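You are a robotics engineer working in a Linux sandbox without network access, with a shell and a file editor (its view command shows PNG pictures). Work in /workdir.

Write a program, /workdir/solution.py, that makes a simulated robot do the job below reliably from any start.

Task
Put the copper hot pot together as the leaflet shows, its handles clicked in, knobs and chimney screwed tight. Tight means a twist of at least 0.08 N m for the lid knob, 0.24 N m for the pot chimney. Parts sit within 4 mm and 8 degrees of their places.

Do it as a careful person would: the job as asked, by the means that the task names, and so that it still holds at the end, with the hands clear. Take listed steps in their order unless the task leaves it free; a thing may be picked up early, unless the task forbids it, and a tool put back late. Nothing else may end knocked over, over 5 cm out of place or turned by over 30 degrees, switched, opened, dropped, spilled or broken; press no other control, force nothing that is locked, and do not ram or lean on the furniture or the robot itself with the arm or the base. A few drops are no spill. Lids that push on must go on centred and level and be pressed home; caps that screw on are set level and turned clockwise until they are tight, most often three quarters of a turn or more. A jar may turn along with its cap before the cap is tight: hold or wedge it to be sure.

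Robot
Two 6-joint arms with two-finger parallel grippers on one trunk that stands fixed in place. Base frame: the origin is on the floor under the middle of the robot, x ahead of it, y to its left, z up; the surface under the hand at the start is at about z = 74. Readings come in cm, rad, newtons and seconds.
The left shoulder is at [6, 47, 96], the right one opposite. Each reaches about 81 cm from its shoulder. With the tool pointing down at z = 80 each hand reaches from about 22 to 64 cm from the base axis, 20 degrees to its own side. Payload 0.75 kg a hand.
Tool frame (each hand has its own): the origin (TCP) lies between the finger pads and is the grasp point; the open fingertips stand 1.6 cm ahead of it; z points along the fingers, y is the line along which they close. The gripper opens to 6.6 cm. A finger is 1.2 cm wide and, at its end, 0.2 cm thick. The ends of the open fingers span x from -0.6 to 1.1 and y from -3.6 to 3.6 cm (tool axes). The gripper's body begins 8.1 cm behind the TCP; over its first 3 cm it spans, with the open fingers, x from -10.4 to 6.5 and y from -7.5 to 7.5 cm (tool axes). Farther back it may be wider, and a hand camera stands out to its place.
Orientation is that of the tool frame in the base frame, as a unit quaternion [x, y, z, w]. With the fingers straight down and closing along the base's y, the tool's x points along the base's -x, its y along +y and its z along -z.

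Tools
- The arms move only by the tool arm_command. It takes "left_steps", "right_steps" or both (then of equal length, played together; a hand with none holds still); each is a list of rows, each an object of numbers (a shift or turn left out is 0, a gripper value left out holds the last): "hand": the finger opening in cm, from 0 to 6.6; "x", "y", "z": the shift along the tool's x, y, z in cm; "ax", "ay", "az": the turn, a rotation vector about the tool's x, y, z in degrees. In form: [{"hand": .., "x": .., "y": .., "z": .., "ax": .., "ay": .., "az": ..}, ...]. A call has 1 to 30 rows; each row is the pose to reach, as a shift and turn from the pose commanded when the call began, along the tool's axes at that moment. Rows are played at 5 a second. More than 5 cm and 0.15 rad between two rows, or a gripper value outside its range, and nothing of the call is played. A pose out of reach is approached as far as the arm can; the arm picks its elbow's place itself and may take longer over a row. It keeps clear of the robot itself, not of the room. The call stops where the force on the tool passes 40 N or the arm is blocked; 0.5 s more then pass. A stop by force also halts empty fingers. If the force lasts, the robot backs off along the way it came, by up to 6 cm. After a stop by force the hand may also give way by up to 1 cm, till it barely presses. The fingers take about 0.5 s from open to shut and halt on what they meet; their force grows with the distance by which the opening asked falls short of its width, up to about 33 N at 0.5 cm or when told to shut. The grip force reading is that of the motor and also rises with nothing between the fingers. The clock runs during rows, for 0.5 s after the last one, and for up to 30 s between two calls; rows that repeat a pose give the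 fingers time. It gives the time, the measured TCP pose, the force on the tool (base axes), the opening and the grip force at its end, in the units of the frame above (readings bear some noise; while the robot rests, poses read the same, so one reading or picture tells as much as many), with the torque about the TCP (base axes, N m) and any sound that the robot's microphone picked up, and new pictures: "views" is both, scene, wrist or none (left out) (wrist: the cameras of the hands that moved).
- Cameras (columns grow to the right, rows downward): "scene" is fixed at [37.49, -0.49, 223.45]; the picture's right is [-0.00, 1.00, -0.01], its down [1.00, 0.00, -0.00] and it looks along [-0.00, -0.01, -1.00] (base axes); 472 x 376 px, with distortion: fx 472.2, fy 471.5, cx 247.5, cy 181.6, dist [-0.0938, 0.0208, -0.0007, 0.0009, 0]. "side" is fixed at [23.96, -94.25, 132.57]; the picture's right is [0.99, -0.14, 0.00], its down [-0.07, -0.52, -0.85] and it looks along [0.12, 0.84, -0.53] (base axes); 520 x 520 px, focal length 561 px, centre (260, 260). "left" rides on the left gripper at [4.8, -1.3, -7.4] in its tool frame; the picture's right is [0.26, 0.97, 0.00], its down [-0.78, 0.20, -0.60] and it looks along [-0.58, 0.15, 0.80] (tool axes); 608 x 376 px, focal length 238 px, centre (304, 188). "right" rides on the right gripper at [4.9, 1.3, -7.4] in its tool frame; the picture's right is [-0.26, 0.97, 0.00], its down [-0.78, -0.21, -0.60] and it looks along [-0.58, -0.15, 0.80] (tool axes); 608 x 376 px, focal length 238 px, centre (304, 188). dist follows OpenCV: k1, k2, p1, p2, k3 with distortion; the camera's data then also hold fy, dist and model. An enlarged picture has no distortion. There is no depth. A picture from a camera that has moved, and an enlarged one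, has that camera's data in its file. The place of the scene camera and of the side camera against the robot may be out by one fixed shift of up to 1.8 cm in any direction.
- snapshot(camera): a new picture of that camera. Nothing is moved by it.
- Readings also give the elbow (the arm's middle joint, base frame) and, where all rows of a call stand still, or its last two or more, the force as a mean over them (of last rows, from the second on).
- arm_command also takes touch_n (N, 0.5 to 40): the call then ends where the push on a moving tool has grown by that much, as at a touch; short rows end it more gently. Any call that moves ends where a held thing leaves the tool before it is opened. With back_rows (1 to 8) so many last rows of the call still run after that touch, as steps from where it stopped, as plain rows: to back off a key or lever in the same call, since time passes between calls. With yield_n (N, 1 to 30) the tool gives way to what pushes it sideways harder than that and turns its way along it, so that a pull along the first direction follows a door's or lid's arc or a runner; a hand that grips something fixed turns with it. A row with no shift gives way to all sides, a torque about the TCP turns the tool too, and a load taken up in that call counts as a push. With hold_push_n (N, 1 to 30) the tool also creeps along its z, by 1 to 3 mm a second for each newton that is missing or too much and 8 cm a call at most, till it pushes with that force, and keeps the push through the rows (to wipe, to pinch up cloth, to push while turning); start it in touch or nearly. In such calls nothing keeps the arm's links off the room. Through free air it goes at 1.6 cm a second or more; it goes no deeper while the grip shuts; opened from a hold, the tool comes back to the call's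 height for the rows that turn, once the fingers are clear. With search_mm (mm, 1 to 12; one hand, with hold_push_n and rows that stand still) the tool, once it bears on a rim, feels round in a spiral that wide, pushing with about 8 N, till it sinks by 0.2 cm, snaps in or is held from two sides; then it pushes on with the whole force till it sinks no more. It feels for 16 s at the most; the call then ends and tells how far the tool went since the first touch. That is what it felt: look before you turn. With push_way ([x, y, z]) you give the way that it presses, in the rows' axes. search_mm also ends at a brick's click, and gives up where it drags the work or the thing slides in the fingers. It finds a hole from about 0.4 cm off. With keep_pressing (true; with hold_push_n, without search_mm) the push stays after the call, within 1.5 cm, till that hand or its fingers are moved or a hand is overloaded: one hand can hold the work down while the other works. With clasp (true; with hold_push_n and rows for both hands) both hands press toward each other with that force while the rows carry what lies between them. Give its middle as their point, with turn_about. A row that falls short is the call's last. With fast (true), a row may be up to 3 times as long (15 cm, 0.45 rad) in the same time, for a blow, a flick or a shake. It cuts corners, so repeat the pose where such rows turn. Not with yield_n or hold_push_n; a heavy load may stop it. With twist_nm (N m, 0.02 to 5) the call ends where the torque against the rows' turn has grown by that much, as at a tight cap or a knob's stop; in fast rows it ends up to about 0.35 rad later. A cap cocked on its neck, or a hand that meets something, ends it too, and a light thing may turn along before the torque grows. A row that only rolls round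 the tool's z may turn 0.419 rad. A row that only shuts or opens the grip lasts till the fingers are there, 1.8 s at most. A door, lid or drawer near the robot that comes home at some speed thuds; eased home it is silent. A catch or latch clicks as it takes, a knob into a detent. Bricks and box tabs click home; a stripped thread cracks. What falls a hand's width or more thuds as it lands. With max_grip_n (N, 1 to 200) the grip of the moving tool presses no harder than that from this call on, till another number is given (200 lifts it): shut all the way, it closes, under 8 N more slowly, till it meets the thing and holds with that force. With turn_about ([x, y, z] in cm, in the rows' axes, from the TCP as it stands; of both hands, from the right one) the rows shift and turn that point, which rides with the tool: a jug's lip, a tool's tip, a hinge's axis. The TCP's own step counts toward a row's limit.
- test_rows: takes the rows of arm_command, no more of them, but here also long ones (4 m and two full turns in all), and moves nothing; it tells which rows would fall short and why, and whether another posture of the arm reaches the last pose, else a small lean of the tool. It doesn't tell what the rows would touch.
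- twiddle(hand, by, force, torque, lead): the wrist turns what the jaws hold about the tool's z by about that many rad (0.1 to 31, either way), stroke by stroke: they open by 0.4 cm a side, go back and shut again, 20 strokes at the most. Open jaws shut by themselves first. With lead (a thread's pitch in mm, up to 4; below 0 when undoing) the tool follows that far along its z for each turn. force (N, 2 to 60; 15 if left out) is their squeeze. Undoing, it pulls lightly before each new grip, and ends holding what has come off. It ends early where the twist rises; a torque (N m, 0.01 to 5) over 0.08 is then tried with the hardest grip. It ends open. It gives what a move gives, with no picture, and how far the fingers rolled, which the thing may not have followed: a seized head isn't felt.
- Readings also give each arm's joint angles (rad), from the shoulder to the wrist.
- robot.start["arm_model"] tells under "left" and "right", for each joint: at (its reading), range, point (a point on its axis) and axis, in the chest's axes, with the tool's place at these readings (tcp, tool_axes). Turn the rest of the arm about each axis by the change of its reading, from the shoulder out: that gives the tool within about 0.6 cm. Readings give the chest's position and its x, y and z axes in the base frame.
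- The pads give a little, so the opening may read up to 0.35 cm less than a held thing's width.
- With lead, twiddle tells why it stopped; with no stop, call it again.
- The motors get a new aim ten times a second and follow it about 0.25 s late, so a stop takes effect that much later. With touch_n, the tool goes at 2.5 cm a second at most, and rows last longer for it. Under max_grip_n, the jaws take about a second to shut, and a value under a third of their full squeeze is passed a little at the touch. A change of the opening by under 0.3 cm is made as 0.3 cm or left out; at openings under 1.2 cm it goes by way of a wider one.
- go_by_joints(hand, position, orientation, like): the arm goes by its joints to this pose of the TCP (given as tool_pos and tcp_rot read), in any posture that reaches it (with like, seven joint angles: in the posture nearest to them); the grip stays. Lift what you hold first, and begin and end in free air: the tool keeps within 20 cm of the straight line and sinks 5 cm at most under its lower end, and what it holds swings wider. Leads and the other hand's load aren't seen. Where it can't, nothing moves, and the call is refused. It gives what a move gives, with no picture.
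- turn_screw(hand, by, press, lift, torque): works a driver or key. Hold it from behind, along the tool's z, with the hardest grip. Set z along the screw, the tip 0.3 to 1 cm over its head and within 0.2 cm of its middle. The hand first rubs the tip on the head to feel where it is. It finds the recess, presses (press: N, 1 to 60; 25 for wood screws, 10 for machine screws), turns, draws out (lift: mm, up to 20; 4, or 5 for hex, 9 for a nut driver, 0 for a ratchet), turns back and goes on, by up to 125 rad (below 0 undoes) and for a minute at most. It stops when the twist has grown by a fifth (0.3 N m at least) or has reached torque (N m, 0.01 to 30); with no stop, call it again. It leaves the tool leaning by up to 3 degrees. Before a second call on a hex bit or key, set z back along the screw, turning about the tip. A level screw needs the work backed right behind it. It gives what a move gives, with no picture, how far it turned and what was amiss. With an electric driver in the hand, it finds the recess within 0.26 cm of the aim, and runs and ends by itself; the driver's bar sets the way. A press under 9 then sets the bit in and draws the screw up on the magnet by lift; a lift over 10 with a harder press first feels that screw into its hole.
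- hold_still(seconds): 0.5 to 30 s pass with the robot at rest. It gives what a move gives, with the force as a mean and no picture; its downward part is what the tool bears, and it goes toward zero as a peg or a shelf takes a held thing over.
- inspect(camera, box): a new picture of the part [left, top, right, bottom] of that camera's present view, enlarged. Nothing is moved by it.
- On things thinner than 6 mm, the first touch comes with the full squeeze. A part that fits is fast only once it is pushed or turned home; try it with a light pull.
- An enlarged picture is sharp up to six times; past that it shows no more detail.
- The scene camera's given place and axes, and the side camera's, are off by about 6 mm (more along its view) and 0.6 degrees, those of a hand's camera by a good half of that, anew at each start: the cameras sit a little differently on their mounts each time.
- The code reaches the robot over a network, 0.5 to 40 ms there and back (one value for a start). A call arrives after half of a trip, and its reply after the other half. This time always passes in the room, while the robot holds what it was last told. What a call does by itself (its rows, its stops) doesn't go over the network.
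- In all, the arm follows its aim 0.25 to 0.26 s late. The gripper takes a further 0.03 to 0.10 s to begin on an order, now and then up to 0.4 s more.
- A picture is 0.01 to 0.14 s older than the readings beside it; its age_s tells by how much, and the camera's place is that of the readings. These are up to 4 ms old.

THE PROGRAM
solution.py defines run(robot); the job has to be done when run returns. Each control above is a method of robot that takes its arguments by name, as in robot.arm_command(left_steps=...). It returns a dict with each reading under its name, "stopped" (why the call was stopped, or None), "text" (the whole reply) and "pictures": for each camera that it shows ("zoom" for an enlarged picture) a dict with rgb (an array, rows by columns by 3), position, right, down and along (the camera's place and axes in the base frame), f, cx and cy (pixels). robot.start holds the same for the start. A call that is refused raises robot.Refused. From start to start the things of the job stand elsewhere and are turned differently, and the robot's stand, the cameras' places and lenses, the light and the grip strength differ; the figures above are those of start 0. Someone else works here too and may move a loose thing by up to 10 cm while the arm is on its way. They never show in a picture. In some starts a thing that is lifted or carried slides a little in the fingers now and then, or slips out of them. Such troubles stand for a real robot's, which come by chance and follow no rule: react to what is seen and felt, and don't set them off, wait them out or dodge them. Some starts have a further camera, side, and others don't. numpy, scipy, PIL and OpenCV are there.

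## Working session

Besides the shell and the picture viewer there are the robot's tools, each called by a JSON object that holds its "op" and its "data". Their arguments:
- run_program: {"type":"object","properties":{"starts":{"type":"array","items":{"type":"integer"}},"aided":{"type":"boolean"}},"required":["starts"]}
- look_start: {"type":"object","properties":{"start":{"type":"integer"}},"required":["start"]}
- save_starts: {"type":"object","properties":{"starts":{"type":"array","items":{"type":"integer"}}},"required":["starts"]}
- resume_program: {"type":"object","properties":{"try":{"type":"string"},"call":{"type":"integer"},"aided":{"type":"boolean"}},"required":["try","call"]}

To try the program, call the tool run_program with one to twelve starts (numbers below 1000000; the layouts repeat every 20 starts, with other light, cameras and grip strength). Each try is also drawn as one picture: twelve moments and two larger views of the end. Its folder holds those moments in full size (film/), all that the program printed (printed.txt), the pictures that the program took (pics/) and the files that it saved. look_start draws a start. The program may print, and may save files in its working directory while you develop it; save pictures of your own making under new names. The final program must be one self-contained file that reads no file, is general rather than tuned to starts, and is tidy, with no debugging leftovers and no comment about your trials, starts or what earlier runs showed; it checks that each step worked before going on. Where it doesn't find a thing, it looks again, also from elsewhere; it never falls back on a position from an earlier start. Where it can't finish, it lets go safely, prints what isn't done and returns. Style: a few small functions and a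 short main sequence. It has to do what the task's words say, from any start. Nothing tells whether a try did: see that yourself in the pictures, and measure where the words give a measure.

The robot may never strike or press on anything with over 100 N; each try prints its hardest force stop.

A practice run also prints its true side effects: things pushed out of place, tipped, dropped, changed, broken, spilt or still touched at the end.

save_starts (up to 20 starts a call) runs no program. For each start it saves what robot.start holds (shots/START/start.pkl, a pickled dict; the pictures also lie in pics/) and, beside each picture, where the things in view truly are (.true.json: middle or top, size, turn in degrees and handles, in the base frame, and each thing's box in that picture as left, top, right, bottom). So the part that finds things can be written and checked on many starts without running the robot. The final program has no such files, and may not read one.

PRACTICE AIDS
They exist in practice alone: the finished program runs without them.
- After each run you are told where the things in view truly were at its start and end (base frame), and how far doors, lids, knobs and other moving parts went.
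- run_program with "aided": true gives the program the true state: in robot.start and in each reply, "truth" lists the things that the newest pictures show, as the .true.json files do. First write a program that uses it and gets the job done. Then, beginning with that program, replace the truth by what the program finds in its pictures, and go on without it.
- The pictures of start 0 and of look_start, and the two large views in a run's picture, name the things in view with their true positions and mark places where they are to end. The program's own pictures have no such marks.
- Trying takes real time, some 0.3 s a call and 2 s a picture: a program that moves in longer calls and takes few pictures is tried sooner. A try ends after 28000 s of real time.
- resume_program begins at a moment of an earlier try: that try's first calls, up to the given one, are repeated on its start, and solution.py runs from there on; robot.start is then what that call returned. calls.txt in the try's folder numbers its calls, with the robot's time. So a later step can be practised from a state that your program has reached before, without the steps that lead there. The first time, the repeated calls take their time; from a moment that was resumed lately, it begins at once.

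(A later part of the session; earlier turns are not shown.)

```bash
cd /workdir && cat dev/z_main.py dev/fake.py && cat dev/f_survey.py && sed -n 1,110p dev/d_arm.py
```

```text
def run(robot):
    world, to_do = World(robot), list(ORDER)
    try:
        prepare(world)
        while to_do:
            persist(world, install, next_part(world, to_do[0]))
            to_do.pop(0)
    except Exception as trouble:
        print(f"given up: {trouble}")
    for arm in world.arms:
        withdraw(world, arm)
    print(f"not done: {', '.join(to_do)}" if to_do else "the hot pot is put together")
"""Kinematic smoke test: python3 dev/fake.py 0 1 2 (uses solution.py as built, no vision, no contact)."""
import os
os.environ['OMP_NUM_THREADS']='1'; os.environ['OPENBLAS_NUM_THREADS']='1'
import pickle,sys,time,numpy as np
sys.path[:0]=['/workdir','/workdir/dev']
import solution as S
import util as U
class Fake:
    class Refused(Exception): pass
    def __init__(s,n):
        s.n=n; s.start=pickle.load(open(f'/workdir/shots/{n}/start.pkl','rb')); s.A={h:S.Arm(s,h) for h in('left','right')}; s.r=dict(s.start); s.t=0; s.T={}; s.r['text']='click'; s.worst={}; s.calls=0
    def put(s,h,T):
        a=s.A[h]; q,m=a.solve(T[None],a.q); a.q=q[0]; s.T[h]=T
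        if m[0]>.05 or (abs(q[0,3:])>3.05).any() or q[0,4]>2.19: print('  LIMIT',h,q[0],m)
        s.r[h+'_tool_pos']=T[:3,3]; s.r[h+'_tcp_rot']=S.Rotation.from_matrix(T[:3,:3]).as_quat(); s.r[h+'_joint angles']=np.insert(q[0],2,0)
    def go_by_joints(s,hand,position,orientation,like):
        s.A[hand].q=np.array(like)[S.JOINTS]; s.put(hand,S.frame_of(S.Rotation.from_quat(orientation).as_matrix().T,position)); s.t+=2; return dict(s.r)
    def arm_command(s,**k):
        s.calls+=1
        for h in s.A:
            T0=P=s.T[h]
            for r in k.get(h+'_steps',[]):
                T=T0@S.pose([r.get(a,0) for a in 'xyz'],[r.get('a'+a,0) for a in 'xyz']); g=S.gap_between(P,T); P=T; s.t+=.2
                assert S.norm(g[:3])<5 and (S.norm(g[3:])<.15 or S.norm(g[:3])<1e-2 and S.norm(g[3:])<.419),g
                s.put(h,T)
                if 'hand' in r:
                    near=getattr(s,'taken',None)
                    s.r[h+'_finger_gap']=r['hand'] if r['hand']>0 else S.PARTS[near.kind].width
        s.t+=.5
        return dict(s.r)
def survey(w):
    o=pickle.load(open(f'/tmp/world{w.robot._r.n}.pkl','rb')); tt=U.truth_things(w.robot._r.n); w.robot._r.world=w; w.front=o.front
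    for t in o.things:
        T=t.pose; c=[T for n,T in tt if n==t.kind]
        if t.kind in('pot','divider'): T=S.at(*T[:3,3],S.yaw_of(min(c,key=lambda C:S.norm(C[:2,3]-T[:2,3]))))
        w.add(S.Thing(t.kind,S.upright(T,S.TABLE if t.kind in('pot','tray') else S.TRAY)),S.flat(.1,1))
    w.pot=w.all('pot')[0]
    for lid in w.all('lid'): w.add(S.Thing('stud',S.at(0,-6.46,.1),lid),S.flat(.02))
import itertools; CY=itertools.cycle([False,False,True])
class V:
    def __getattr__(s,k): return lambda *a,**k: np.ones((9,2,3))
if __name__=='__main__':
    import __main__; __main__.World,__main__.Thing,__main__.Arm,__main__.Shape=S.World,S.Thing,S.Arm,S.Shape
    S.survey=survey; S.World.refine=lambda w,v,things,*a,**k:{t:1. for t in things}; S.World.hand_view=lambda w,a,about=None:V()
    S.Arm.lag=lambda a,q,way,push:0*q; S.checkpoint=lambda *a:None; S.tightens=lambda a,l:(a.roll(5.4),next(CY))[1]; S.read_face=lambda *a:1.; S.World.scan_yaw=lambda *a:None; S.World.spot=lambda *a:1.
    import builtins
    U.World,U.Thing,U.Arm,U.Shape
    sys.modules['builtins'].__dict__.update(World=S.World,Thing=S.Thing,Arm=S.Arm,Shape=S.Shape)
    sys.modules['util'].__dict__.update(World=S.World,Thing=S.Thing,Arm=S.Arm,Shape=S.Shape)
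    _take,_choose=S.take,S.choose
    def take(w,a,t,hold,*r,**k):
        print(f'{a.side[0]}:{t.kind[:3]}/%.0f'%(180-S.tilt_of(hold)),end=' '); w.robot._r.taken=t; return _take(w,a,t,hold,*r,**k)
    S.take=take
    for n in map(int,sys.argv[1:]):
        f=Fake(n); t0=time.time(); print(n,end=' '); S.LOG.clear()
        try: S._run(S.Spy(f))
        except S.Mishap as e: print('MISHAP',e)
        print('t %.0f calls %d cpu %.0f'%(f.t,f.calls,time.time()-t0),flush=True)


# ---------------------------------------------------------------- finding things with the scene camera

KIT = {"lid": 2, "pan": 1, "chimney": 1, "cap": 1, "pipe": 1, "charcoal": 1, "grate": 1, "knob": 2, "divider": 4, "handle": 2}
# The turn after which a thing looks the same from above, and the turn between two tries; the others are round.
TURNS = {"tray": (180, 3), "lid": (360, 10), "pan": (360, 8), "grate": (60, 20), "charcoal": (60, 15),
         "divider": (180, 10), "handle": (180, 15)}


def flat(xy, yaw=0.):
    """A spread for something that stands on the table."""
    return [xy, xy, .03, .1, .1, yaw]


def tints(view):
    return np.moveaxis(np.log(cv2.GaussianBlur(view.rgb.astype(np.float32), (0, 0), .8) + 6), 2, 0)


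def cue(view, kind):
    """Where the top of a thin part may show from afar (0 to 1): a handle's is golden, a divider's is a bright line."""
    red, _, blue = tints(view)
    if view.fingers or kind not in ("handle", "divider"):
        return np.zeros_like(red)
    if kind == "handle":
        return np.clip((red - blue - np.median(red - blue) - .15) / .4, 0, 1)
    return np.clip((cv2.morphologyEx(blue, cv2.MORPH_TOPHAT, np.ones((7, 7))) - .15) / .6, 0, 1)


def silhouette(view, shape, T):
    mask = np.zeros(view.rgb.shape[:2], np.uint8)
    faces = view.solid(shape, T)
    for face in np.round(view.pixels(faces[faces[..., 2].min(1) > 1]) * 4).astype(np.int32):
        cv2.fillConvexPoly(mask, face, 1, shift=2)
    return mask


def without(view, things):
    """A picture without the edges that these things explain."""
    plain = copy.copy(view)
    for thing in things + view.fingers:
        plain.free = plain.free * (1 - cv2.dilate(silhouette(view, thing.shape, thing.pose), np.ones((5, 5))))
    plain.dx, plain.dy, plain.fields = view.dx * np.atleast_3d(plain.free), view.dy * np.atleast_3d(plain.free), {}
    return plain


def candidates(view, kind, T, half, count=1, step=.4, shape=None):
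    """The poses within a rectangle about T where a shape fits the picture best, with their scores. A hand's
    picture is fuller of chance edges, so it counts for less."""
    shape, (period, turn), hint = shape or SHAPES[kind], TURNS.get(kind, (1e-3, 1e-3)), cue(view, kind) * view.free
    top = np.c_[np.linspace(-1, 1, 9) * (2.6 if kind == "divider" else 1.4), np.zeros(9), np.full(9, shape.points[:, 2].max() - .1)]
    wide = round(.8 * step * view.f / norm(view.camera[:3, 3] - T[:3, 3]) + .5)

    def score(poses, T, blur, most):
        uv = view.project(top @ poses[:, :3, :3].transpose(0, 2, 1) + poses[:, None, :3, 3]).astype(np.float32)
        lit = cv2.remap(cv2.dilate(hint, np.ones((blur, blur))), uv, None, cv2.INTER_LINEAR).mean(1)
        return view.agreement(view.outline(shape, T, [view.solid(shape, T)], 2.), poses, blur, most) + .7 * lit

    places, yaws = apply(T, lattice(span(half[0], step), span(half[1], step), [0])), np.arange(0, period, turn)
    tries, found = [pose(places, (0, 0, yaw)) for yaw in yaws], []
    scores = np.array([score(poses, at(*T[:3, 3], yaw), wide, 50 if len(places) > 200 else 400) for poses, yaw in zip(tries, yaws)])
    for _ in range(count):
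        k, place = np.unravel_index(scores.argmax(), scores.shape)
        scores[:, norm(places - places[place], axis=1) < 3] = -1
        best = tries[k][place]
        for share in (1, .3):
            near = lattice(*[span(1.5 * step, .5 * step)] * 2, [0], [0], [0], span(turn, turn / 3)) * share
            near = best @ pose(near[:, :3], near[:, 3:])
            fine = score(near, best, 1, 300)
            best = near[fine.argmax()]
        found.append((fine.max() - .15 * len(view.fingers), best))
    return found


def find_trays(view):
    """The poses of the two trays: where there is much green, and a rim about it."""
    red, green, blue = tints(view)
    green, found = np.minimum(green - red, 1.5 * (green - blue) + .15), []
    mask, places = (green > .45 * np.percentile(green, 96)).astype(np.float32), lattice(range(15, 95), range(-90, 90), [TABLE])
    plan = cv2.remap(mask, view.project(places).astype(np.float32).reshape(80, 180, 2), None, cv2.INTER_LINEAR)
    cover = cv2.blur(plan, (33, 33), borderType=cv2.BORDER_CONSTANT).ravel()
    for _ in range(3):
        place = places[cover.argmax()]
        found += candidates(view, "tray", at(*place), (4.5, 4.5), step=.5) if cover.max() > .2 else []
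        cover[norm(places - place, axis=1) < 36] = 0
    mark('trays', scores=np.array([one[0] for one in found]))
    return [T for score, T in sorted(found, key=lambda one: -one[0])[:2] if score > .3]


def find_front(world, view):
    """Where the table's front edge runs: the first long straight edge before the trays."""
    trays = np.array([tray.pose[:2, 3] for tray in world.all("tray")])
    marks = np.array([[(0, y, 0), (0, y + .05, 0)] for y in np.linspace(trays[:, 1].min(), trays[:, 1].max(), 120)])
    tries = lattice(trays[:, 0].min() - np.arange(16, 26, .15), [0], [TABLE], [0], [0], span(3, .3))
    score = view.agreement(marks, pose(tries[:, :3], tries[:, 3:]))
    return tries[np.argmax(score > .9 * score.max()), 0]


def missing(world):
    return [kind for kind, count in KIT.items() if len(world.all(kind)) < count]


def find_parts(world, views, trays):
    """Adds the missing parts that show in pictures of the trays; those of a kind lie on the same one."""
    views = [without(view, [t for t in world.things if t.kind != "tray"]) for view in views]
    for kind in missing(world):
        found = [(sorted(candidates(view, kind, tray.pose @ at(z=TRAY - TABLE), (15.5, 14.5), KIT[kind] + 2), key=lambda one: -one[0]), tray)
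                 for view, tray in zip(views, trays) if all(t.carrier is tray for t in world.all(kind))]
        found, tray = max(found, key=lambda one: sum(score for score, _ in one[0][:KIT[kind]]), default=([], None))
        mark('found', kind=kind, scores=np.array([one[0] for one in found]))
        for score, T in found:
            if score > .3 and kind in missing(world) and all(norm(T[:2, 3] - t.pose[:2, 3]) > 2.5 for t in world.all(kind)):
                part = world.add(Thing(kind, inv(tray.pose) @ T, tray), flat(4, 5))
                if kind == "lid":
                    world.add(Thing("stud", at(0, -6.41, .23), part), flat(.02))
        views = [without(view, world.all(kind)) for view in views]


def survey(world):
    """Finds the trays, the pot and the parts."""
    for _ in range(4):
        whole = world.overhead_view()
        found = find_trays(whole)
        if len(found) == 2:
            break
    else:
        raise Mishap("the trays are not to be found")
    trays = [world.add(Thing("tray", T), flat(5, 5)) for T in found]
    views = [world.overhead_view(tray.pose, (18, 17)) for tray in trays]
    rough = candidates(whole, "pot", at(45, np.mean([tray.pose[1, 3] for tray in trays]), TABLE), (20, 20), 1, .6)[0][1]
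    close = world.overhead_view(rough, (13, 13))
    world.pot = world.add(Thing("pot", candidates(close, "pot", rough, (2.4, 2.4))[0][1]), flat(5, 5))
    world.scan_yaw(close, world.pot, 90)
    for view in [close] + views:
        world.refine(view, [world.pot] + trays, reaches=(4, 2))
    world.front = find_front(world, whole)
    find_parts(world, views, trays)
    for view in views:
        world.refine(view, world.things, reaches=(2, 2))
    for thing in world.things:
        world.blur(thing, flat(.08, .7))


# ---------------------------------------------------------------- the arms

JOINTS = [0, 1, 3, 4, 5, 6]
LEVER = np.array([1, 1, 1, 10, 10, 10.])
STIFFNESS = np.array([43, 265, 227, 78, 37, 10.4])
# A joint rests off its aim (mrad) by its sag, and trails it by its friction; both grow with the reach of the
# upper arm, the forearm and the hand (columns: constant, then per cm of each).
SAG = np.array([[0, 0, 0, 0], [.08, .523, .464, .266], [.04, 0, .256, -.084], [0, 0, 0, 0], [-.57, 0, 0, .274], [0, 0, 0, 0]])
DRAG = np.array([[3.2, 0, 0, 0], [8.4, .28, .2, .13], [7.3, 0, 0, 0], [1.6, 0, 0, 0], [2.5, 0, 0, .03], [3, 0, 0, 0]])
STIR, ROLL_DRAG = np.array([1.4, 1.3, 3, .5, 1.7, 1]) / 1000, .04


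class Arm:
    """An arm with its soft joints; errors holds those of its joint angles, of its foot's place and of its tool."""

    def __init__(self, robot, side):
        self.robot, self.side = robot, side
        start, model = robot.start, robot.start["arm_model"][side]
        chest = frame_of(start["chest axes"], start["chest position"])
        self.zero, self.pivots = np.array(model["at"])[JOINTS], apply(chest, model["point"])[JOINTS]
        axes = np.array(model["axis"])[JOINTS] @ chest[:3, :3].T
        self.axes, self.home = axes / norm(axes, axis=1, keepdims=True), chest @ frame_of(model["tool_axes"], model["tcp"])
        self.shoulder, self.mount = self.pivots[1], inv(self.home) @ camera_of(start["pictures"][side])
        self.clockwise = np.sign(self.axes[5] @ self.home[:3, 2])
        self.errors, self.trim, self.carrier = np.zeros(15), 0., None
        self.q = self.wanted = self.aim = self.zero
        self.in_step = self.shut = self.clicked = False
        self.note(start)

    def chain(self, q):
        """Tool poses, Jacobians and joint places for rows of joint angles, as the robot reckons them."""
        q = np.atleast_2d(q)
        turn, shift, axes, places = np.eye(3)[None], np.zeros((len(q), 3)), [], []
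        for axis, pivot, angle in zip(self.axes, self.pivots, (q - self.zero).T):
            places.append(turn @ pivot + shift)
            turn = turn @ Rotation.from_rotvec(angle[:, None] * axis).as_matrix()
            shift = places[-1] - turn @ pivot
            axes.append(turn @ axis)
        T = np.tile(np.eye(4), (len(q), 1, 1))
        T[:, :3, :3], T[:, :3, 3] = turn, shift
        T, axes, places = T @ self.home, np.stack(axes, 1), np.stack(places, 1)
        return T, np.concatenate([np.cross(axes, T[:, None, :3, 3] - places), axes], 2).transpose(0, 2, 1), places

    def true_chain(self, q):
        T, J, places = self.chain(q + np.radians(self.errors[:6]))
        return pose(self.errors[6:9]) @ T @ pose(self.errors[9:12], self.errors[12:]), J, places + self.errors[6:9]

    @property
    def pose(self):
        return self.true_chain(self.q)[0][0]

    def slopes(self):
        """How the tool moves with each of the errors."""
        T, J, places = [a[0] for a in self.true_chain(self.q)]
        return np.c_[np.r_[np.radians(np.cross(places, J[3:].T).T), J[3:]], np.eye(6, 3), adjoint(T)]

    def amend(self, step):
        self.errors = self.errors + step

    def solve(self, goals, q, chain=None, rounds=12, damping=.02):
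        """Joint angles near q for rows of poses, and by how much they miss them."""
        q = np.atleast_2d(q) + np.zeros((len(goals), 6))
        for _ in range(rounds):
            T, J, _ = (chain or self.true_chain)(q)
            miss, J = gap_between(T, goals) * LEVER, J * LEVER[:, None]
            back = J.transpose(0, 2, 1)
            step = np.linalg.solve(back @ J + damping ** 2 * np.eye(6), back @ miss[..., None])[..., 0]
            q = q + step / np.maximum(1, abs(step[:, :5]).max(1, keepdims=True) / .4)
            q[:, [2, 4]] = np.maximum(q[:, [2, 4]], (.3, .15))
        return q, norm(miss, axis=1)

    def postures(self, goals):
        """The usual posture (elbow up, hand hanging) for rows of poses, and by how much it misses them."""
        out = goals[:, :2, 3] - 20 * goals[:, :2, 2] - self.shoulder[:2]
        then = self.pivots[4, :2] - self.shoulder[:2]
        swing = wrap(np.arctan2(out[:, 1], out[:, 0]) - np.arctan2(then[1], then[0]), 2 * np.pi)
        q = np.tile([self.zero[0], .4, 1.6, 0, 1.1, 0], (len(goals), 1))
        q[:, 0] += swing * self.axes[0, 2]
        hand = np.swapaxes(self.true_chain(q)[0][:, :3, :3], 1, 2) @ goals[:, :3, :3]
        q[:, 5] = np.arctan2(hand[:, 1, 0] - hand[:, 0, 1], hand[:, 0, 0] + hand[:, 1, 1]) * self.clockwise
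        q, miss = self.solve(goals, q, rounds=12, damping=.3)
        q[:, 5] = wrap(q[:, 5], 2 * np.pi)
        return q, miss

    def strain(self, goals):
        """How awkward these poses are: a stretched elbow, a straight wrist, or a joint near its end."""
        q, miss = self.postures(goals)
        over = lambda excess: np.maximum(excess, 0)
        return (100 * over(miss - .02) + 12 * over(1.25 - q[:, 2]) ** 2 + 400 * over(.7 - q[:, 2]) ** 2
                + 25 * over(.65 - q[:, 4]) ** 2 + 30 * over(abs(q[:, 5]) - 2.6) ** 2
                + 30 * over(q[:, 4] - 1.9) ** 2 + 30 * over(q[:, 2] - 2.7) ** 2)

    def note(self, reply):
        """Takes in the readings of a reply."""
        read = lambda name: np.array(reply[f"{self.side}_{name}"])
        T = pose(read("tool_pos"), Rotation.from_quat(read("tcp_rot")).as_rotvec(degrees=True))
        self.q = self.solve(T[None], read("joint angles")[JOINTS], self.chain, 3, .5)[0][0]
        self.gap, self.force, self.torque = float(read("finger_gap")), read("ft_force"), read("torque")

    def note_camera(self, picture):
        self.q = self.solve((camera_of(picture) @ inv(self.mount))[None], self.q, self.chain, 3, .5)[0][0]

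    def lag(self, q, way, push):
        """How far the joints stay off their aims while they turn these ways (-1 to 1) and the tool pushes (N)."""
        T, J, places = self.chain(q)
        outward = np.cross(J[:, 3:, 1], (0, 0, 1))
        stations = np.stack([places[:, 1], places[:, 2], places[:, 4], T[:, :3, 3]], 1)
        reach = np.c_[np.ones(len(q)), (np.diff(stations, axis=1) * outward[:, None]).sum(2)]
```

```bash
cd /workdir && sed -i 's/S.World.scan_yaw=lambda \*a:None;/S.World.scan_yaw=S.World.check_yaw=lambda *a:None;/' dev/fake.py && time python3 dev/fake.py 0 4 2>&1 | tail -20
```

```text
0 r:pot/8 l:pan/31 r:gra/0 r:cha/0 r:div/0 r:div/0 r:div/0 r:pot/0 r:div/0 l:han/16 r:pot/0 l:han/0 l:lid/24 r:pot/0 l:lid/8 l:kno/0 r:pot/0 l:kno/0 r:chi/0 r:pip/0 r:cap/0 the hot pot is put together
t 875 calls 508 cpu 23
4 r:pot/16 l:pan/0 l:pan/31 r:gra/8 r:cha/0 r:div/0 r:div/0 r:div/0 r:pot/0 r:div/0 l:han/0 r:pot/0 l:han/0 l:lid/16 l:lid/16 r:pot/0 l:kno/0 r:pot/0 l:kno/0 r:chi/0 r:pip/8 r:cap/8 the hot pot is put together
t 922 calls 548 cpu 25
real	0m49.252s
user	0m48.865s
sys	0m0.155s
```

```bash
cd /workdir && cat dev/h_moves.py
```

```text
# ---------------------------------------------------------------- taking, carrying and letting go

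# Spreads of a thing as it is gripped, and after a touch.
IN_GRIP, JOLTED = (.08, .03, .08, .5, .7, .5), (.03, .01, .05, .3, 1.2, .4)
# Upsets: the spread of a motion, the score below which it is looked for, and the gain in score that proves it.
# A part may slide in the fingers, a handle also swing between them; a seated one may sit askew, a loose one be nudged.
SLID = [((.3, .02, .4, 2, 4, 1), .62, .17), ((.5, .02, .8, 4, 15, 5), .2, .25)]
SWUNG = [((.3, .02, .4, 2, 6, 4), 1., .06), ((.5, .02, .8, 4, 15, 5), .5, .1)]
ASKEW = [((.2, .2, .5, 3, 3, 3), .62, .17), ((.6, .6, 2, 10, 10, 10), .2, .25)]
NUDGED = [(flat(.5, 3), .62, .17)]
ON_CUT_EDGE = pose((-1.78, 0, .49), (0, 44.3, 0))


def look(world, arm, *sought, about=None):
    """Fits all things to a new picture of a hand's camera, in which the sought ones have to show."""
    view = world.hand_view(arm, about)
    for thing in sought:
        if thing.carrier is arm:
            score = world.spot(view, thing, SWUNG if thing.kind == "handle" else SLID, arm.pose @ PAD)
        else:
            score = world.spot(view, thing, ASKEW if thing in world.family(world.pot)[1:] else NUDGED, thing.pose)
        if score < (.1 if thing.carrier is arm or thing.confirmed else .25):
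            raise Mishap(f"the {thing.kind} is not where it should be")
    world.refine(view, world.things, [(thing, world.family(thing), 1000) for thing in sought])
    if world.pot in sought:
        world.check_yaw(view)
    return view


def focus(thing):
    """Where a close look at a part goes; a lid needs the whole picture."""
    return None if thing.kind == "lid" else apply(thing.pose, thing.shape.middle)


def travel(world, arm, goal, speed=16.):
    """Goes up, over everything and down to a pose."""
    path = way_over(world, arm, goal)
    top, end = arm.true_chain(path[[0, -1]])[0]
    if top[2, 3] > arm.pose[2, 3] + .5:
        arm.follow(arm.line(arm.q, path[0], 4), 8., rest=1)
    if not arm.in_step:
        with suppress(Mishap):
            arm.swing_to(arm.aim)
    arm.trim = 0.
    arm.follow(path[1:], speed, rest=1)
    if norm(arm.pose[:2, 3] - end[:2, 3]) > 2.5:
        raise Mishap(f"the {arm.side} hand met something on its way")
    if norm(arm.pose[:3, 3] - goal[:3, 3]) > .5:
        arm.move(goal, speed=7.)


def parking_place(arm):
    """Over the robot's stand, out of the way and out of the scene camera's sight."""
    side = np.sign(arm.shoulder[1])
    return hand_pose((11, 27 * side, 105), -90 * side)


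def park(world, arm):
    if norm((arm.pose - parking_place(arm))[:2, 3]) > 5:
        travel(world, arm, parking_place(arm), 24.)


def held_by(world, arm):
    return next((thing for thing in world.things if thing.carrier is arm), None)


def free_arms(world):
    return [arm for arm in world.arms if not held_by(world, arm)]


def go_to_see(world, T, back, height, headings):
    """Takes the hand that gets there most easily to where its camera sees a place along one of the headings."""
    tries = [(arm, T @ at(yaw=heading) @ hand_pose((-back, 0, height))) for arm in free_arms(world) for heading in headings]
    arm, goal = min(tries, key=lambda one: one[0].strain(one[1][None])[0])
    park(world, world.other(arm))
    travel(world, arm, goal)
    return arm


def best_arm(world, thing, *plans):
    """The free arm, grip and goal that suit one of the plans best; the other arm makes way."""
    tries = [(arm, *choose(world, arm, thing, *plan)) for arm in free_arms(world) for plan in plans]
    arm, _, hold, goal = min(tries, key=lambda one: one[1])
    park(world, world.other(arm))
    return arm, hold, goal


def holds(arm, thing):
    return -.45 < arm.gap - PARTS[thing.kind].width < .3 and arm.gap > .08


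def take(world, arm, thing, hold):
    """Grips a thing."""
    near = lambda: thing.pose @ hold @ at(z=-2.4)
    travel(world, arm, thing.pose @ hold @ BACK)
    look(world, arm, thing)
    arm.reach(near(), within=.2, tries=2)
    look(world, arm, thing, about=apply(thing.pose, PARTS[thing.kind].point))
    arm.reach(near(), within=.15, tries=2, hand=opening(thing.kind))
    if arm.reach(thing.pose @ hold, speed=4., within=.12, tries=3) > .35:
        raise Mishap(f"the fingers do not get round the {thing.kind}")
    arm.grip(0, rest=5)
    if not holds(arm, thing):
        raise Mishap(f"the fingers closed to {arm.gap:.2f} cm on the {thing.kind}")
    if thing.carrier:
        world.blur(thing.carrier, flat(.08, .3))
    if thing.home is None:
        thing.home = thing.pose
    off = inv(arm.pose) @ thing.pose @ hold
    centred = pose(off[:3, 3] * (1, 0, 1), turn_of(off) * (0, 1, 0))
    world.hand_over(thing, arm, arm.pose @ centred @ inv(hold), IN_GRIP, arm.pose @ PAD)


def lift(world, arm, thing):
    """Draws a gripped part straight up, out of its holder, and sees how it lies in the fingers."""
    world.left.clicked = world.right.clicked = False
    arm.move(at(z=3) @ arm.pose, speed=4.)
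    world.blur(thing, flat(0, 1.5 if thing.kind == "handle" else .8))
    look(world, arm, thing, about=focus(thing))


def let_go(world, arm, thing, carrier, T):
    """Opens the fingers and draws them back; the thing is then at T."""
    arm.play(arm.at_ease()[None], 1)
    arm.grip(min(6.6, PARTS[thing.kind].width + 1), rest=3)
    world.hand_over(thing, carrier, T, (.12, .12, .03, .2, .2, 1.2) if carrier else flat(.15, 1.5))
    thing.confirmed = arm.in_step = False
    arm.move(arm.pose @ BACK, speed=6.)
    arm.grip(6.6)


def tool_for(thing, T):
    """The tool's pose that brings a held thing to T."""
    return T @ inv(thing.local)


def put_down(world, arm, thing, goal):
    travel(world, arm, tool_for(thing, goal @ at(z=3)))
    look(world, arm)
    arm.reach(tool_for(thing, goal @ at(z=.5)), within=.25, speed=5., tries=2)
    arm.move(tool_for(thing, goal @ at(z=-.2)), speed=2.)
    let_go(world, arm, thing, None, upright(thing.pose, goal[2, 3]))


# ---------------------------------------------------------------- first looks

def calibrate(world, arm):
    """Learns how a hand and its camera really stand, from its fingers and from the tray on its side."""
    tray = min(world.all("tray"), key=lambda t: abs(t.pose[1, 3] - arm.shoulder[1]))
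    travel(world, arm, hand_pose((tray.pose[0, 3] - 14, tray.pose[1, 3], 96)))
    view = world.hand_view(arm)
    world.refine(view, [arm.fingers], [(arm.fingers, [arm.fingers], 600)], (6, 4, 3))
    world.refine(view, world.things, [(tray, world.things, 5000)])
    travel(world, arm, hand_pose((tray.pose[0, 3] - 4, tray.pose[1, 3], 93), 90 * np.sign(arm.shoulder[1])))
    world.refine(world.hand_view(arm), [arm.fingers] + world.things, [(tray, world.things, 1500)])


def find_door(world):
    """From above the pot looks the same both ways round; a look under its bowl tells where the door is."""
    pot = world.pot
    arm = go_to_see(world, pot.pose, 20, 14, (90, 270))
    if (inv(pot.pose) @ arm.pose)[1, 3] > 0:
        world.flip(pot)
    view = look(world, arm, pot)
    marks = view.outline(pot.shape, pot.pose, [view.solid(pot.shape, pot.pose)], 1.)
    rails = marks[(marks[:, 0, 2] < 1.2) & (abs(marks[:, 0, 0]) < 2.7) & (abs(marks[:, 1, 1] - marks[:, 0, 1]) > .049)]
    score = view.agreement(rails, np.array([pot.pose @ at(yaw=yaw) for yaw in span(2, .5)])).max()
    mark('door', score=score)
    if score < 0:
        world.flip(pot)


def views_of(world, T, half, top):
    """Pictures of a place: from above and then, as long as more are wanted, from a hand on two sides."""
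    yield world.overhead_view(T, half)
    for headings in ((0, 180), (90, 270)):
        yield world.hand_view(go_to_see(world, at(*T[:3, 3]), 14 + top / 2, 22, headings))


def find_the_rest(world):
    """Looks again for the parts that have not shown."""
    for tray in world.all("tray"):
        views = views_of(world, tray.pose, (18, 17), 2)
        while missing(world) and (view := next(views, None)):
            find_parts(world, [view], [tray])
            world.refine(view, world.things, reaches=(2, 2))
    if missing(world):
        raise Mishap(f"not to be found: {', '.join(missing(world))}")


def find_again(world, thing):
    """Finds a thing that may have been moved or dropped."""
    half, T = 13 + thing.shape.radius, upright(thing.pose, TABLE if thing is world.pot else TRAY)
    whole = Shape(*[put((t.shape.points, t.shape.faces), inv(thing.pose) @ t.pose) for t in world.family(thing)])
    others = [t for t in world.things if t not in world.family(thing) and t.carrier not in world.arms and t.kind != "tray"]
    for view in views_of(world, T, (half, half), whole.points[:, 2].max()):
        score, found = max(candidates(without(view, others), thing.kind, T, (12, 12), 3, shape=whole), key=lambda one: one[0])
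        mark('again', kind=thing.kind, score=score, by=(inv(T) @ found)[:2, 3], yaw=yaw_of(inv(T) @ found))
        if score > .25:
            break
    else:
        raise Mishap(f"the {thing.kind} is not to be found")
    period = TURNS.get(thing.kind, (1e-3,))[0]
    trays = [tray for tray in world.all("tray") if (abs(apply(inv(tray.pose), found[:3, 3])[:2]) < (17, 16)).all()]
    found = at(*found[:2, 3], TRAY if trays else TABLE, yaw_of(T) + wrap(yaw_of(found) - yaw_of(T), period))
    thing.confirmed = norm(found[:2, 3] - T[:2, 3]) < .8
    world.hand_over(thing, trays[0] if trays else None, found, flat(1, 4))
    if thing is world.pot:
        world.scan_yaw(view, thing, 60)
    world.refine(view, world.things, reaches=(2, 2))
    world.blur(thing, flat(.15, 1))


def size_up(world, thing):
    """Looks from two sides at a part that has fallen: it may stand raised or askew, a divider on its cut edge."""
    T, family, views, found = thing.pose, world.family(thing), Views(), []
    for headings in ((90, 270), (0, 180)):
        arm = go_to_see(world, T @ at(*thing.shape.middle[:2]), 5, thing.shape.middle[2] + thing.shape.radius + 5, headings)
        views.append(world.hand_view(arm))
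        world.refine(views[-1], [t for t in world.things if t not in family])
        views[-1].eye = Thing("camera", views[-1].camera)
    stances = [(np.eye(4), flat(.6, 3), .1), (at(z=.7), (.6, .6, .6, 6, 6, 3), 0)]
    for stance, spread, favour in stances + [(ON_CUT_EDGE, (1, .5, .05, 1.5, 1, 3), .05)] * (thing.kind == "divider"):
        world.hand_over(thing, thing.carrier, T @ stance, spread)
        marks = [apply(stance, world.marks_of(view, thing, family)) for view in views]
        motion = views.search(marks, T, np.diag(spread) ** 2, 3000)
        best = T @ pose(motion[:3], motion[3:])
        found.append((views.agreement(marks, best[None])[0] + favour, best @ stance, np.multiply(spread, .3)))
    score, best, spread = max(found, key=lambda one: one[0])
    mark('stance', kind=thing.kind, scores=np.array([one[0] for one in found]), z=best[2, 3] - T[2, 3], tilt=tilt_of(best))
    if score < .35:
        raise Mishap(f"the {thing.kind} does not stand")
    world.hand_over(thing, thing.carrier, best, spread, upright(best, best[2, 3]))


# ---------------------------------------------------------------- the pot's place

def work_place(world):
    """A place between the trays, near the table's front, that both arms reach and where the pot can turn."""
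    rims = np.vstack([apply(tray.pose, tray.shape.cloud) for tray in world.all("tray")])
    places = lattice([max(world.front + 9.5, 31.5)], span(20, .25), [TABLE])
    room = norm(places[:, None, :2] - rims[:, :2], axis=2).min(1)
    left, right = [norm(places[:, :2] - arm.shoulder[:2], axis=1) for arm in world.arms]
    return places[np.argmin(abs(left - right - 8) + 20 * np.maximum(14.1 - room, 0))]


def steady(tools, way):
    """Whether the pot can be drawn straight along a way. It tips unless that is the line on which the fingers close."""
    return abs(tools[..., :3, 1] @ way) > .8 * norm(way)


def move_pot(world, yaw):
    """Brings the pot to the work place and turns it to a yaw, in as many grips as that takes."""
    pot, place, short = world.pot, work_place(world), np.arange(-180, 180, 15)
    for _ in range(6):
        way = place - pot.pose[:3, 3]
        if norm(way) < 2 and abs(wrap(yaw_of(pot.pose) - yaw)) < 7:
            return
        slow = lambda holds: 4 * (norm(way) > 3) * ~steady(pot.pose @ holds, way)
        low, any_pitch = grips("pot", (0, 8, 16)), grips("pot")
        turned = np.array([at(*place, yaw + one) for one in short]), low, slow(low) + (4 * (short != 0) + abs(short) / 45)[:, None]
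        drawn = at(*place, yaw_of(pot.pose))[None], any_pitch, slow(any_pitch) + (9 if norm(way) > 3 else 99)
        arm, hold, goal = best_arm(world, pot, turned, drawn)
        take(world, arm, pot, hold)
        slide_pot(world, arm, goal)
    raise Mishap("the pot does not get to the work place")


def walk(arm, way, turn):
    """Shifts and turns the gripped pot while pushing it to and fro; so it neither tips nor slips in the fingers."""
    centre, start = apply(arm.pose, PAD[:3, 3]), arm.pose
    count = int(max(abs(turn) / 10, norm(way) / .7)) + 2
    for k in range(1, count + 2):
        side, share = (-1) ** k, min(k / count, 1)
        T = at(*centre + share * way, share * turn) @ pose(-centre) @ start
        arm.move(T @ at(y=1.5 * side * (k <= count)), speed=5., rest=2 * (k > count), push=1.8 * side * T[:3, 1])


def slide_pot(world, arm, goal):
    """Slides the gripped pot to a place, then turns it. It is too heavy to lift, and it lags behind the fingers."""
    pot = world.pot
    for stage in range(9):
        now = upright(pot.pose, TABLE)
        way, turn = (goal - now)[:3, 3], yaw_of(inv(now) @ goal)
        crept = norm(apply(inv(PAD) @ pot.local, PARTS["pot"].point)) > .45 or tilt_of(pot.pose) > 2.5
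        far = norm(way) > 3
        end = (pose(way) if far else goal @ inv(now)) @ arm.pose
        if stage and (crept or norm(way) < 1.2 and abs(turn) < 5) or arm.strain(end[None])[0] > 25:
            break
        if far and steady(arm.pose, way):
            arm.move(end, speed=5., push=1.8 * way / norm(way))
        elif far:
            walk(arm, way * min(1, 7 / norm(way)), 0)
        else:
            rolled = np.degrees(arm.q[5] - arm.postures(end[None])[0][0, 5]) * arm.clockwise
            walk(arm, way, np.clip(rolled + wrap(turn - rolled), -95, 95))
        world.hand_over(pot, arm, upright(pot.pose, TABLE), (.3, .1, .2, .7, 2, 2), arm.pose @ PAD)
        view = world.hand_view(arm)
        world.scan_yaw(view, pot, 15 if far else 45)
        world.refine(view, world.family(pot), [(pot, world.family(pot), 2500)])
    let_go(world, arm, pot, None, upright(pot.pose, TABLE))
    look(world, arm, pot)
```

```bash
cd /workdir && cat dev/i_steps.py
```

```text
# ---------------------------------------------------------------- putting parts in

# Where a part is tried next when it has met a rim.
PECKS = .1 * np.array([(0, 0), (0, 0), (0, .7), (0, -.7), (.8, 0), (-.8, 0), (0, 1.4), (0, -1.4), (1.2, 1.2), (-1.2, -1.2),
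                       (1.2, -1.2), (-1.2, 1.2)])
# The middle of the pot's door, and the corner of the ash pan that goes in first.
DOOR, NOSE = (0, -7, 1.5), np.array([2.2, 8, 0])


def read_face(world, divider):
    """Looks at a divider's face to see where it stands along its holder, and at which end its corner is cut."""
    view, found = look(world, go_to_see(world, divider.pose, 4, 11, (90, 270)), divider), []
    for _ in range(2):
        world.flip(divider)
        marks = world.marks_of(view, divider, [divider])
        motion = view.search(marks, divider.pose, np.diag((.7, .15, .03, .1, .1, 1.5)) ** 2, 1500)
        T = divider.pose @ pose(motion[:3], motion[3:])
        spots = lattice([.9, 1.2, 1.5, 1.8], [.4 * np.sign(apply(inv(T), view.camera[:3, 3])[1])], [.2, .4, .6])
        uv = view.project(apply(T, np.r_[spots, spots * (-1, 1, 1)])).astype(np.float32)
        cut, whole = cv2.remap(tints(view).sum(0), uv[None], None, cv2.INTER_LINEAR).reshape(2, -1).mean(1)
        found.append((view.agreement(marks, T[None])[0] + .05 * (cut - whole), T))
    mark('cut', scores=np.array([one[0] for one in found]))
    world.hand_over(divider, divider.carrier, max(found, key=lambda one: one[0])[1], (.15, .08, .03, .1, .1, 1))


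def standoff(thing):
    """How far the highest point of a part's underside is above its seat."""
    points = thing.shape.points
    return apply(thing.offset, points[points[:, 2] < .01])[:, 2].max()


def entered(thing, slack):
    """Whether a part is in its seat, down to where it comes to rest."""
    return thing.base is not None and norm(thing.offset[:2, 3]) < .6 and standoff(thing) < PARTS[thing.kind].seated + slack


def at_home(thing):
    return norm(thing.offset[:2, 3]) < .4 and standoff(thing) < .45 and tilt_of(thing.offset) < 6


def line_up(world, arm, thing, goal, points):
    """Brings points of a held part to where goal(), a pose for the part, has them."""
    for within, tries in ((.05, 3), (.07, 3), (.09, 5)):
        if norm(gap_between(thing.pose, goal()) * LEVER) > 3:
            raise Mishap(f"the {thing.kind} is far off its way")
        arm.reach(tool_for(thing, goal()), apply(thing.local, points), within, 4., tries)
        look(world, arm, about=None if thing.kind == "lid" else apply(thing.pose, points).mean(0))
        if norm((apply(goal(), points) - apply(thing.pose, points))[:, :2], axis=1).max() < within + .02:
            break


def sinks(arm, thing, shift, rim, slack):
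    """Lowers a held part from the height of its seat's rim, by short steps at first, as long as the hand follows."""
    rest = PARTS[thing.kind].rest
    for z in [rim - .7, *np.arange(rim - 1.3, 0, -1.6)]:
        if z > rest + .3:
            arm.move(tool_for(thing, thing.goal @ at(*shift, z)), speed=3.)
            if thing.offset[2, 3] > z + .3 + slack:
                return False
    arm.move(tool_for(thing, thing.goal @ at(*shift, rest - .25)), speed=3.)
    return True


def lower_in(world, arm, thing):
    """Brings a held part over its seat and lowers it; where it meets a rim, it is lifted and tried again."""
    part, over = PARTS[thing.kind], lambda shift, z: thing.goal @ at(*shift, z)
    loose, rim = [thing.base] * (thing.base is not world.pot), part.depth
    travel(world, arm, tool_for(thing, over(part.aside, rim + (3.5 if any(part.aside) else 2.2))))
    look(world, arm, world.pot, thing)
    for base in loose:
        world.blur(base, flat(.2))
        look(world, arm, base, about=focus(base))
    arm.reach(tool_for(thing, over(part.aside, rim + 1.1)), thing.local[:3, 3], .15, 6., 2)
    for peck, shift in enumerate(PECKS + np.divide(part.aside, 8)):
        look(world, arm, thing, *loose, about=focus(thing))
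        line_up(world, arm, thing, lambda: over(shift, rim + .55), lattice([-part.ends, part.ends], [0], [0]))
        down = sinks(arm, thing, shift, rim, .04 * peck)
        world.blur(thing, JOLTED, arm.pose @ PAD)
        look(world, arm, thing, about=focus(thing))
        mark('peck', down=down and entered(thing, .04 * peck), height=standoff(thing), off=thing.offset[:3, 3])
        if down and entered(thing, .04 * peck):
            return
        rim = np.clip(thing.offset[2, 3], rim, part.depth + .6)
        arm.move(at(z=rim + .7 - thing.offset[2, 3]) @ arm.pose, speed=4.)
        world.blur(thing, JOLTED, arm.pose @ PAD)
        world.blur(thing.base, flat(.1 if loose else .02))
        if peck % 3 == 1:
            look(world, arm, world.pot)
    raise Mishap(f"the {thing.kind} does not go in")


def pan_at(pan, back, rise=0., side=0., roll=0.):
    """The ash pan's pose so far out of its seat; its nose is down so that its handle clears the tray's rim."""
    dip = pose(turn=(-min(3.5, .6 * back + .5), 0, 0)) @ pose(turn=(0, roll, 0))
    return pan.goal @ at(side, -back, rise) @ pose(NOSE) @ dip @ pose(-NOSE)


def under_bowl(pan):
    return pan.base is not None and norm(pan.offset[:3, 3] * (4, 1, 3)) < 14.5


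def draw_out(arm, pan, back):
    stations = [one for one in (3, 5.5, 8) if one > -pan.offset[1, 3]] + [back]
    arm.move(*[tool_for(pan, pan_at(pan, one, one / 30)) for one in stations], speed=3.)


def advances(world, arm, pan, back, *way):
    """Moves the ash pan on by a step; False if it is held up or rides on its rails."""
    arm.move(tool_for(pan, pan_at(pan, back, *way)), speed=2.5)
    world.blur(pan, (.03, .01, .03, .1, .5, .7), arm.pose @ PAD)
    world.blur(world.pot, flat(.02, .05))
    if back > 5:
        look(world, arm, pan, about=apply(world.pot.pose, DOOR))
    mark('slid', off=pan.offset[:3, 3], corner=apply(pan.offset, NOSE), turn=turn_of(pan.offset))
    return -pan.offset[1, 3] < max(back, 0) + .4 and (back > 0 or pan.offset[2, 3] < .2)


def slide_in(world, arm, pan):
    """Slides the ash pan in. It barely fits between its rails, so it enters rolled, with one edge between them;
    that edge is laid against its rail, and then the other one comes down."""
    if not under_bowl(pan):
        travel(world, arm, tool_for(pan, pan_at(pan, 17, 2.5)))
        look(world, arm, world.pot, pan)
        arm.reach(tool_for(pan, pan_at(pan, 12.6, 1, -.3, 9)), within=.15, speed=5., tries=2)
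    for side, roll in ((-.3, 9), (-.3, 9), (-.4, 10), (-.2, 8), (-.3, 11), (-.3, 7.5)):
        if pan.offset[1, 3] > -9:
            draw_out(arm, pan, 10.4)
        look(world, arm, world.pot, pan)
        if norm(apply(inv(PAD) @ pan.local, PARTS["pan"].point)) > .8:
            raise Mishap("the pan has slid in the fingers")
        arm.move(tool_for(pan, pan_at(pan, 10.4, .3, side, roll)), speed=3.)
        look(world, arm, pan, about=apply(world.pot.pose, DOOR))
        line_up(world, arm, pan, lambda: pan_at(pan, 10.2, .1, side, roll), [NOSE])
        steps = [(8.8, 0, side, roll), (7.8, -.05, side, roll), (7.8, -.1, .3, roll), (7.6, -.15, .3, -1), (5.5, 0), (3, 0), (1, 0), (-.35, 0)]
        inside = all(advances(world, arm, pan, *step) for step in steps)
        world.blur(world.pot, flat(.1, .7))
        if inside:
            return
    raise Mishap("the pan does not go in")


def press_home(world, handle):
    """Presses on a handle's bar with both fingertips, harder and harder, till it clicks."""
    touches = np.array([hand_pose((0, 0, 5.2), heading, pitch) @ at(-.3, 0, -2) for pitch in (0, 8, 16) for heading in (90, 270)])
    arm, touch, _ = best_arm(world, handle, (handle.pose[None], touches))
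    travel(world, arm, at(z=3) @ handle.goal @ touch)
    look(world, arm, handle)
    arm.reach(at(z=1) @ handle.goal @ touch, within=.15, tries=2, hand=1.5)
    look(world, arm, handle, about=apply(handle.pose, (0, 0, 4)))
    arm.reach(at(z=.7) @ handle.goal @ touch, speed=4., tries=3)
    arm.move(at(z=-.1) @ handle.goal @ touch, speed=2.)
    for force, shift in lattice([7, 10, 13, 16, 20], [0, .3, -.3]):
        height = (arm.pose @ inv(touch) - handle.goal)[2, 3]
        if arm.clicked or height < -.7:
            break
        arm.move(handle.goal @ at(shift, 0, height - .2) @ touch, speed=1., push=(0, 0, -force))
        mark('press', force=force, shift=shift, off=(inv(handle.goal) @ arm.pose @ inv(touch))[:3, 3], clicked=arm.clicked)
    arm.move(at(z=4) @ arm.pose, speed=6.)
    arm.grip(6.6)
    if not arm.clicked:
        raise Mishap("the handle does not click in")
    return arm


def tightens(arm, least):
    """Turns a gripped part by short steps till the wrist is at its end, or it takes well over the least torque."""
    felt = [0]
    while arm.rolled < 2.6:
        felt.append(arm.roll(.04 if felt[-1] > least else .25))
        if felt[-2] > least and felt[-1] > least + .04:
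            mark('tight', felt=np.array(felt[-4:]))
            return True
    mark('stroke', to=max(felt))
    return False


def screw(world, arm, thing):
    """Runs a part down its thread, stroke by stroke, with a light push."""
    part, (least, height) = PARTS[thing.kind], THREADS[thing.kind]
    world.hand_over(thing, thing.base, thing.goal @ at(z=np.clip(thing.offset[2, 3], 0, part.rest)), flat(.05, 1))
    thing.confirmed = True
    for _ in range(8):
        arm.play(arm.at_ease()[None], 1)
        arm.grip(opening(thing.kind), rest=3)
        arm.roll(-2.8 - arm.rolled)
        world.blur(world.pot, flat(.05, .5))
        world.blur(thing.base, flat(.05))
        world.blur(thing, (0, 0, part.rest / 3, 0, 0, 0))
        look(world, arm, thing, about=focus(thing))
        drift = apply(thing.pose, (0, 0, height)) - apply(arm.pose, PAD[:3, 3])
        if norm(drift * (1, 1, .5)) > .15:
            arm.reach(pose(drift) @ arm.pose, speed=3., within=.15, tries=3)
        arm.grip(0, rest=5, force=22.)
        if not holds(arm, thing):
            raise Mishap(f"the fingers miss the {thing.kind}")
        arm.move(at(z=-.4 * part.rest) @ arm.pose, speed=2., push=(0, 0, -2))
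        if tightens(arm, least):
            return
    raise Mishap(f"the {thing.kind} does not get tight")


def free_seats(world, kind):
    """The seats for a kind of part that are still empty, each as (what it is on, where)."""
    pot = world.pot
    seats = {"pan": [(pot, at(0, -4.4, .6))], "grate": [(pot, at(z=8.48))], "charcoal": [(pot, at(z=8.97))],
             "divider": [(pot, at(yaw=yaw) @ at(6.55, 0, 5.95)) for yaw in (45, 135, 225, 315)],
             "handle": [(pot, at(x, 0, 9.72, 90)) for x in (11.43, -11.43)],
             "lid": [(pot, at(z=11.48, yaw=yaw)) for yaw in (0, 180)],
             "knob": [(stud, at(z=1.53)) for stud in world.all("stud")], "chimney": [(pot, at(z=13.4))],
             "pipe": [(world.all("chimney")[0], at(z=6.33))], "cap": [(world.all("pipe")[0], at(z=4.23))]}[kind]
    taken = [apply(thing.pose, PARTS[kind].point) for thing in world.all(kind) if thing.placed]
    return [(base, seat) for base, seat in seats if all(norm(apply(base.pose @ seat, PARTS[kind].point) - p) > 3 for p in taken)]


def best_seat(world, arm, thing):
    """The cost, grip and seat that suit an arm best."""
    kind, plans = thing.kind, []
    turns = {"pan": [0], "divider": [0], "lid": [0], "handle": [0, 180]}.get(kind, ROUND)
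    holds = inv(thing.local)[None] if thing.carrier is arm else grips(kind)
    for base, seat in free_seats(world, kind):
        cost, hold, goal = choose(world, arm, thing, np.array([base.pose @ seat @ at(yaw=turn) for turn in turns]), holds)
        plans.append((cost, hold, base, inv(base.pose) @ goal))
    mark('plan', kind=kind, cost=np.array([plan[0] for plan in plans]))
    return min(plans, key=lambda plan: plan[0])


def nearest_arm(world, thing):
    return min(world.arms, key=lambda arm: norm(thing.pose[:2, 3] - arm.shoulder[:2]) * (thing.carrier is not arm))


def fetch(world, arm, thing):
    """Turns the pot, or the part, till an arm can bring the part in, and picks it up."""
    kind, pot = thing.kind, world.pot
    if kind == "pan":
        move_pot(world, 90 + 96 * np.sign(arm.shoulder[1]))
    if kind == "divider" and thing.home is None:
        read_face(world, thing)
    cost, hold, base, seat = best_seat(world, arm, thing)
    if kind == "pan" and cost > 20:
        _, hold, goal = choose(world, arm, thing, at(*thing.pose[:3, 3], yaw_of(pot.pose))[None], grips(kind))
        take(world, arm, thing, hold)
        lift(world, arm, thing)
        put_down(world, arm, thing, goal)
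        cost, hold, base, seat = best_seat(world, arm, thing)
    elif cost > 3 and kind not in ("pan", "pipe", "cap"):
        out = apply(base.pose @ seat, PARTS[kind].point)[:2] - pot.pose[:2, 3]
        home = arm.shoulder[:2] - pot.pose[:2, 3]
        turn = wrap(np.degrees(np.arctan2(home[1], home[0]) - np.arctan2(out[1], out[0])))
        move_pot(world, yaw_of(pot.pose) + turn * (norm(out) > 2) - 45 * np.sign(turn) * (kind == "divider"))
        cost, hold, base, seat = best_seat(world, arm, thing)
    park(world, world.other(arm))
    inside = thing.carrier is pot
    take(world, arm, thing, hold)
    if not (inside and kind == "pan"):
        lift(world, arm, thing)


def bring_in(world, thing):
    """Brings a part into its seat, from wherever it is."""
    arm = nearest_arm(world, thing)
    if thing.carrier is arm and thing.kind == "pan":
        put_down(world, arm, thing, thing.home)
    if thing.carrier is not arm:
        fetch(world, arm, thing)
    elif norm(work_place(world) - world.pot.pose[:3, 3]) > 3:
        move_pot(world, yaw_of(world.pot.pose))
        park(world, world.other(arm))
    _, _, thing.base, thing.seat = best_seat(world, arm, thing)
    (slide_in if thing.kind == "pan" else lower_in)(world, arm, thing)


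def screw_home(world, thing):
    """Screws a part tight. A hand that holds it at a slant cannot turn it, and gives way to a better grip."""
    arm = thing.carrier
    if arm in world.arms and tilt_of(arm.pose) < 174:
        let_go(world, arm, thing, thing.base, thing.goal @ at(z=PARTS[thing.kind].rest))
    if thing.carrier is not arm or arm not in world.arms:
        arm, hold, _ = best_arm(world, thing, (thing.pose[None], grips(thing.kind, [0])))
        take(world, arm, thing, hold)
    screw(world, arm, thing)
    return arm


def install(world, thing):
    """Brings a part to its seat and home, from whatever state it is in."""
    if not (thing.kind in ("handle", *THREADS) and entered(thing, .2)):
        bring_in(world, thing)
    arm = screw_home(world, thing) if thing.kind in THREADS else thing.carrier
    if arm in world.arms:
        let_go(world, arm, thing, thing.base, thing.goal)
    if thing.kind == "handle" and not (world.left.clicked or world.right.clicked):
        arm = press_home(world, thing)
    if thing.kind == "lid":
        arm = go_to_see(world, thing.pose, 1, 9.5, (90, 270))
    look(world, arm, thing, about=focus(thing))
    mark('placed', kind=thing.kind, off=thing.offset[:3, 3], turn=turn_of(thing.offset))
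    if not at_home(thing):
        raise Mishap(f"the {thing.kind} does not sit right")
    thing.placed = True


# ---------------------------------------------------------------- trouble

def back_off(world, arm):
    """Brings a hand away from whatever it was at; it keeps only a part that it still holds."""
    thing = held_by(world, arm)
    if thing and thing is world.pot:
        let_go(world, arm, thing, None, upright(thing.pose, TABLE))
    elif thing and holds(arm, thing):
        if thing.kind == "pan" and under_bowl(thing):
            draw_out(arm, thing, 15)
        return
    elif thing and thing.base and norm(thing.offset[:3, 3] * (1, 1, .3)) < 1.5:
        world.hand_over(thing, thing.base, thing.goal @ at(z=PARTS[thing.kind].rest), (.2, .2, .5, 3, 3, 3))
    elif thing:
        world.hand_over(thing, None, upright(thing.pose, TRAY), flat(1, 5))
    if arm.shut or arm.gap < 6.4:
        arm.grip(min(6.6, arm.gap + 1.2), rest=3)
        arm.move(arm.pose @ BACK, speed=6.)
        arm.grip(6.6)


def recover(world, thing):
    """Clears the view and finds the pot and a part afresh."""
    for arm in world.arms:
        back_off(world, arm)
        park(world, arm)
    find_again(world, world.pot)
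    if thing and thing.carrier not in (*world.arms, *world.family(world.pot)):
        find_again(world, thing)
        if thing.home is not None:
            size_up(world, thing)


def persist(world, step, thing=None, tries=5):
    """Does a step, and begins it anew after a mishap."""
    for attempt in range(tries):
        try:
            if attempt:
                recover(world, thing)
            return step(world, thing) if thing else step(world)
        except Exception as trouble:
            print(f"trouble: {trouble}")
            mark('MISHAP', what=str(trouble) if isinstance(trouble, Mishap) else _tb.format_exc()[-300:])
    raise Mishap("it was tried several times")


def withdraw(world, arm):
    """Frees a hand, putting back what it still holds, and takes it away."""
    for _ in range(3):
        try:
            back_off(world, arm)
            if thing := held_by(world, arm):
                put_down(world, arm, thing, thing.home)
            return park(world, arm)
        except Exception as trouble:
            print(f"trouble: {trouble}")


# ---------------------------------------------------------------- the job

ORDER = ["pan", "grate", "charcoal"] + ["divider"] * 4 + ["handle"] * 2 + ["lid"] * 2 + ["knob"] * 2 + ["chimney", "pipe", "cap"]


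def prepare(world):
    """Takes the hands out of the scene camera's sight, and finds out how all things stand."""
    for arm in world.arms:
        arm.swing_to(arm.postures(parking_place(arm)[None])[0][0])
    survey(world)
    for arm in world.arms:
        calibrate(world, arm)
    find_the_rest(world)
    persist(world, find_door)


def next_part(world, kind):
    return min((thing for thing in world.all(kind) if not thing.placed), key=lambda thing: thing.pose[0, 3])
```

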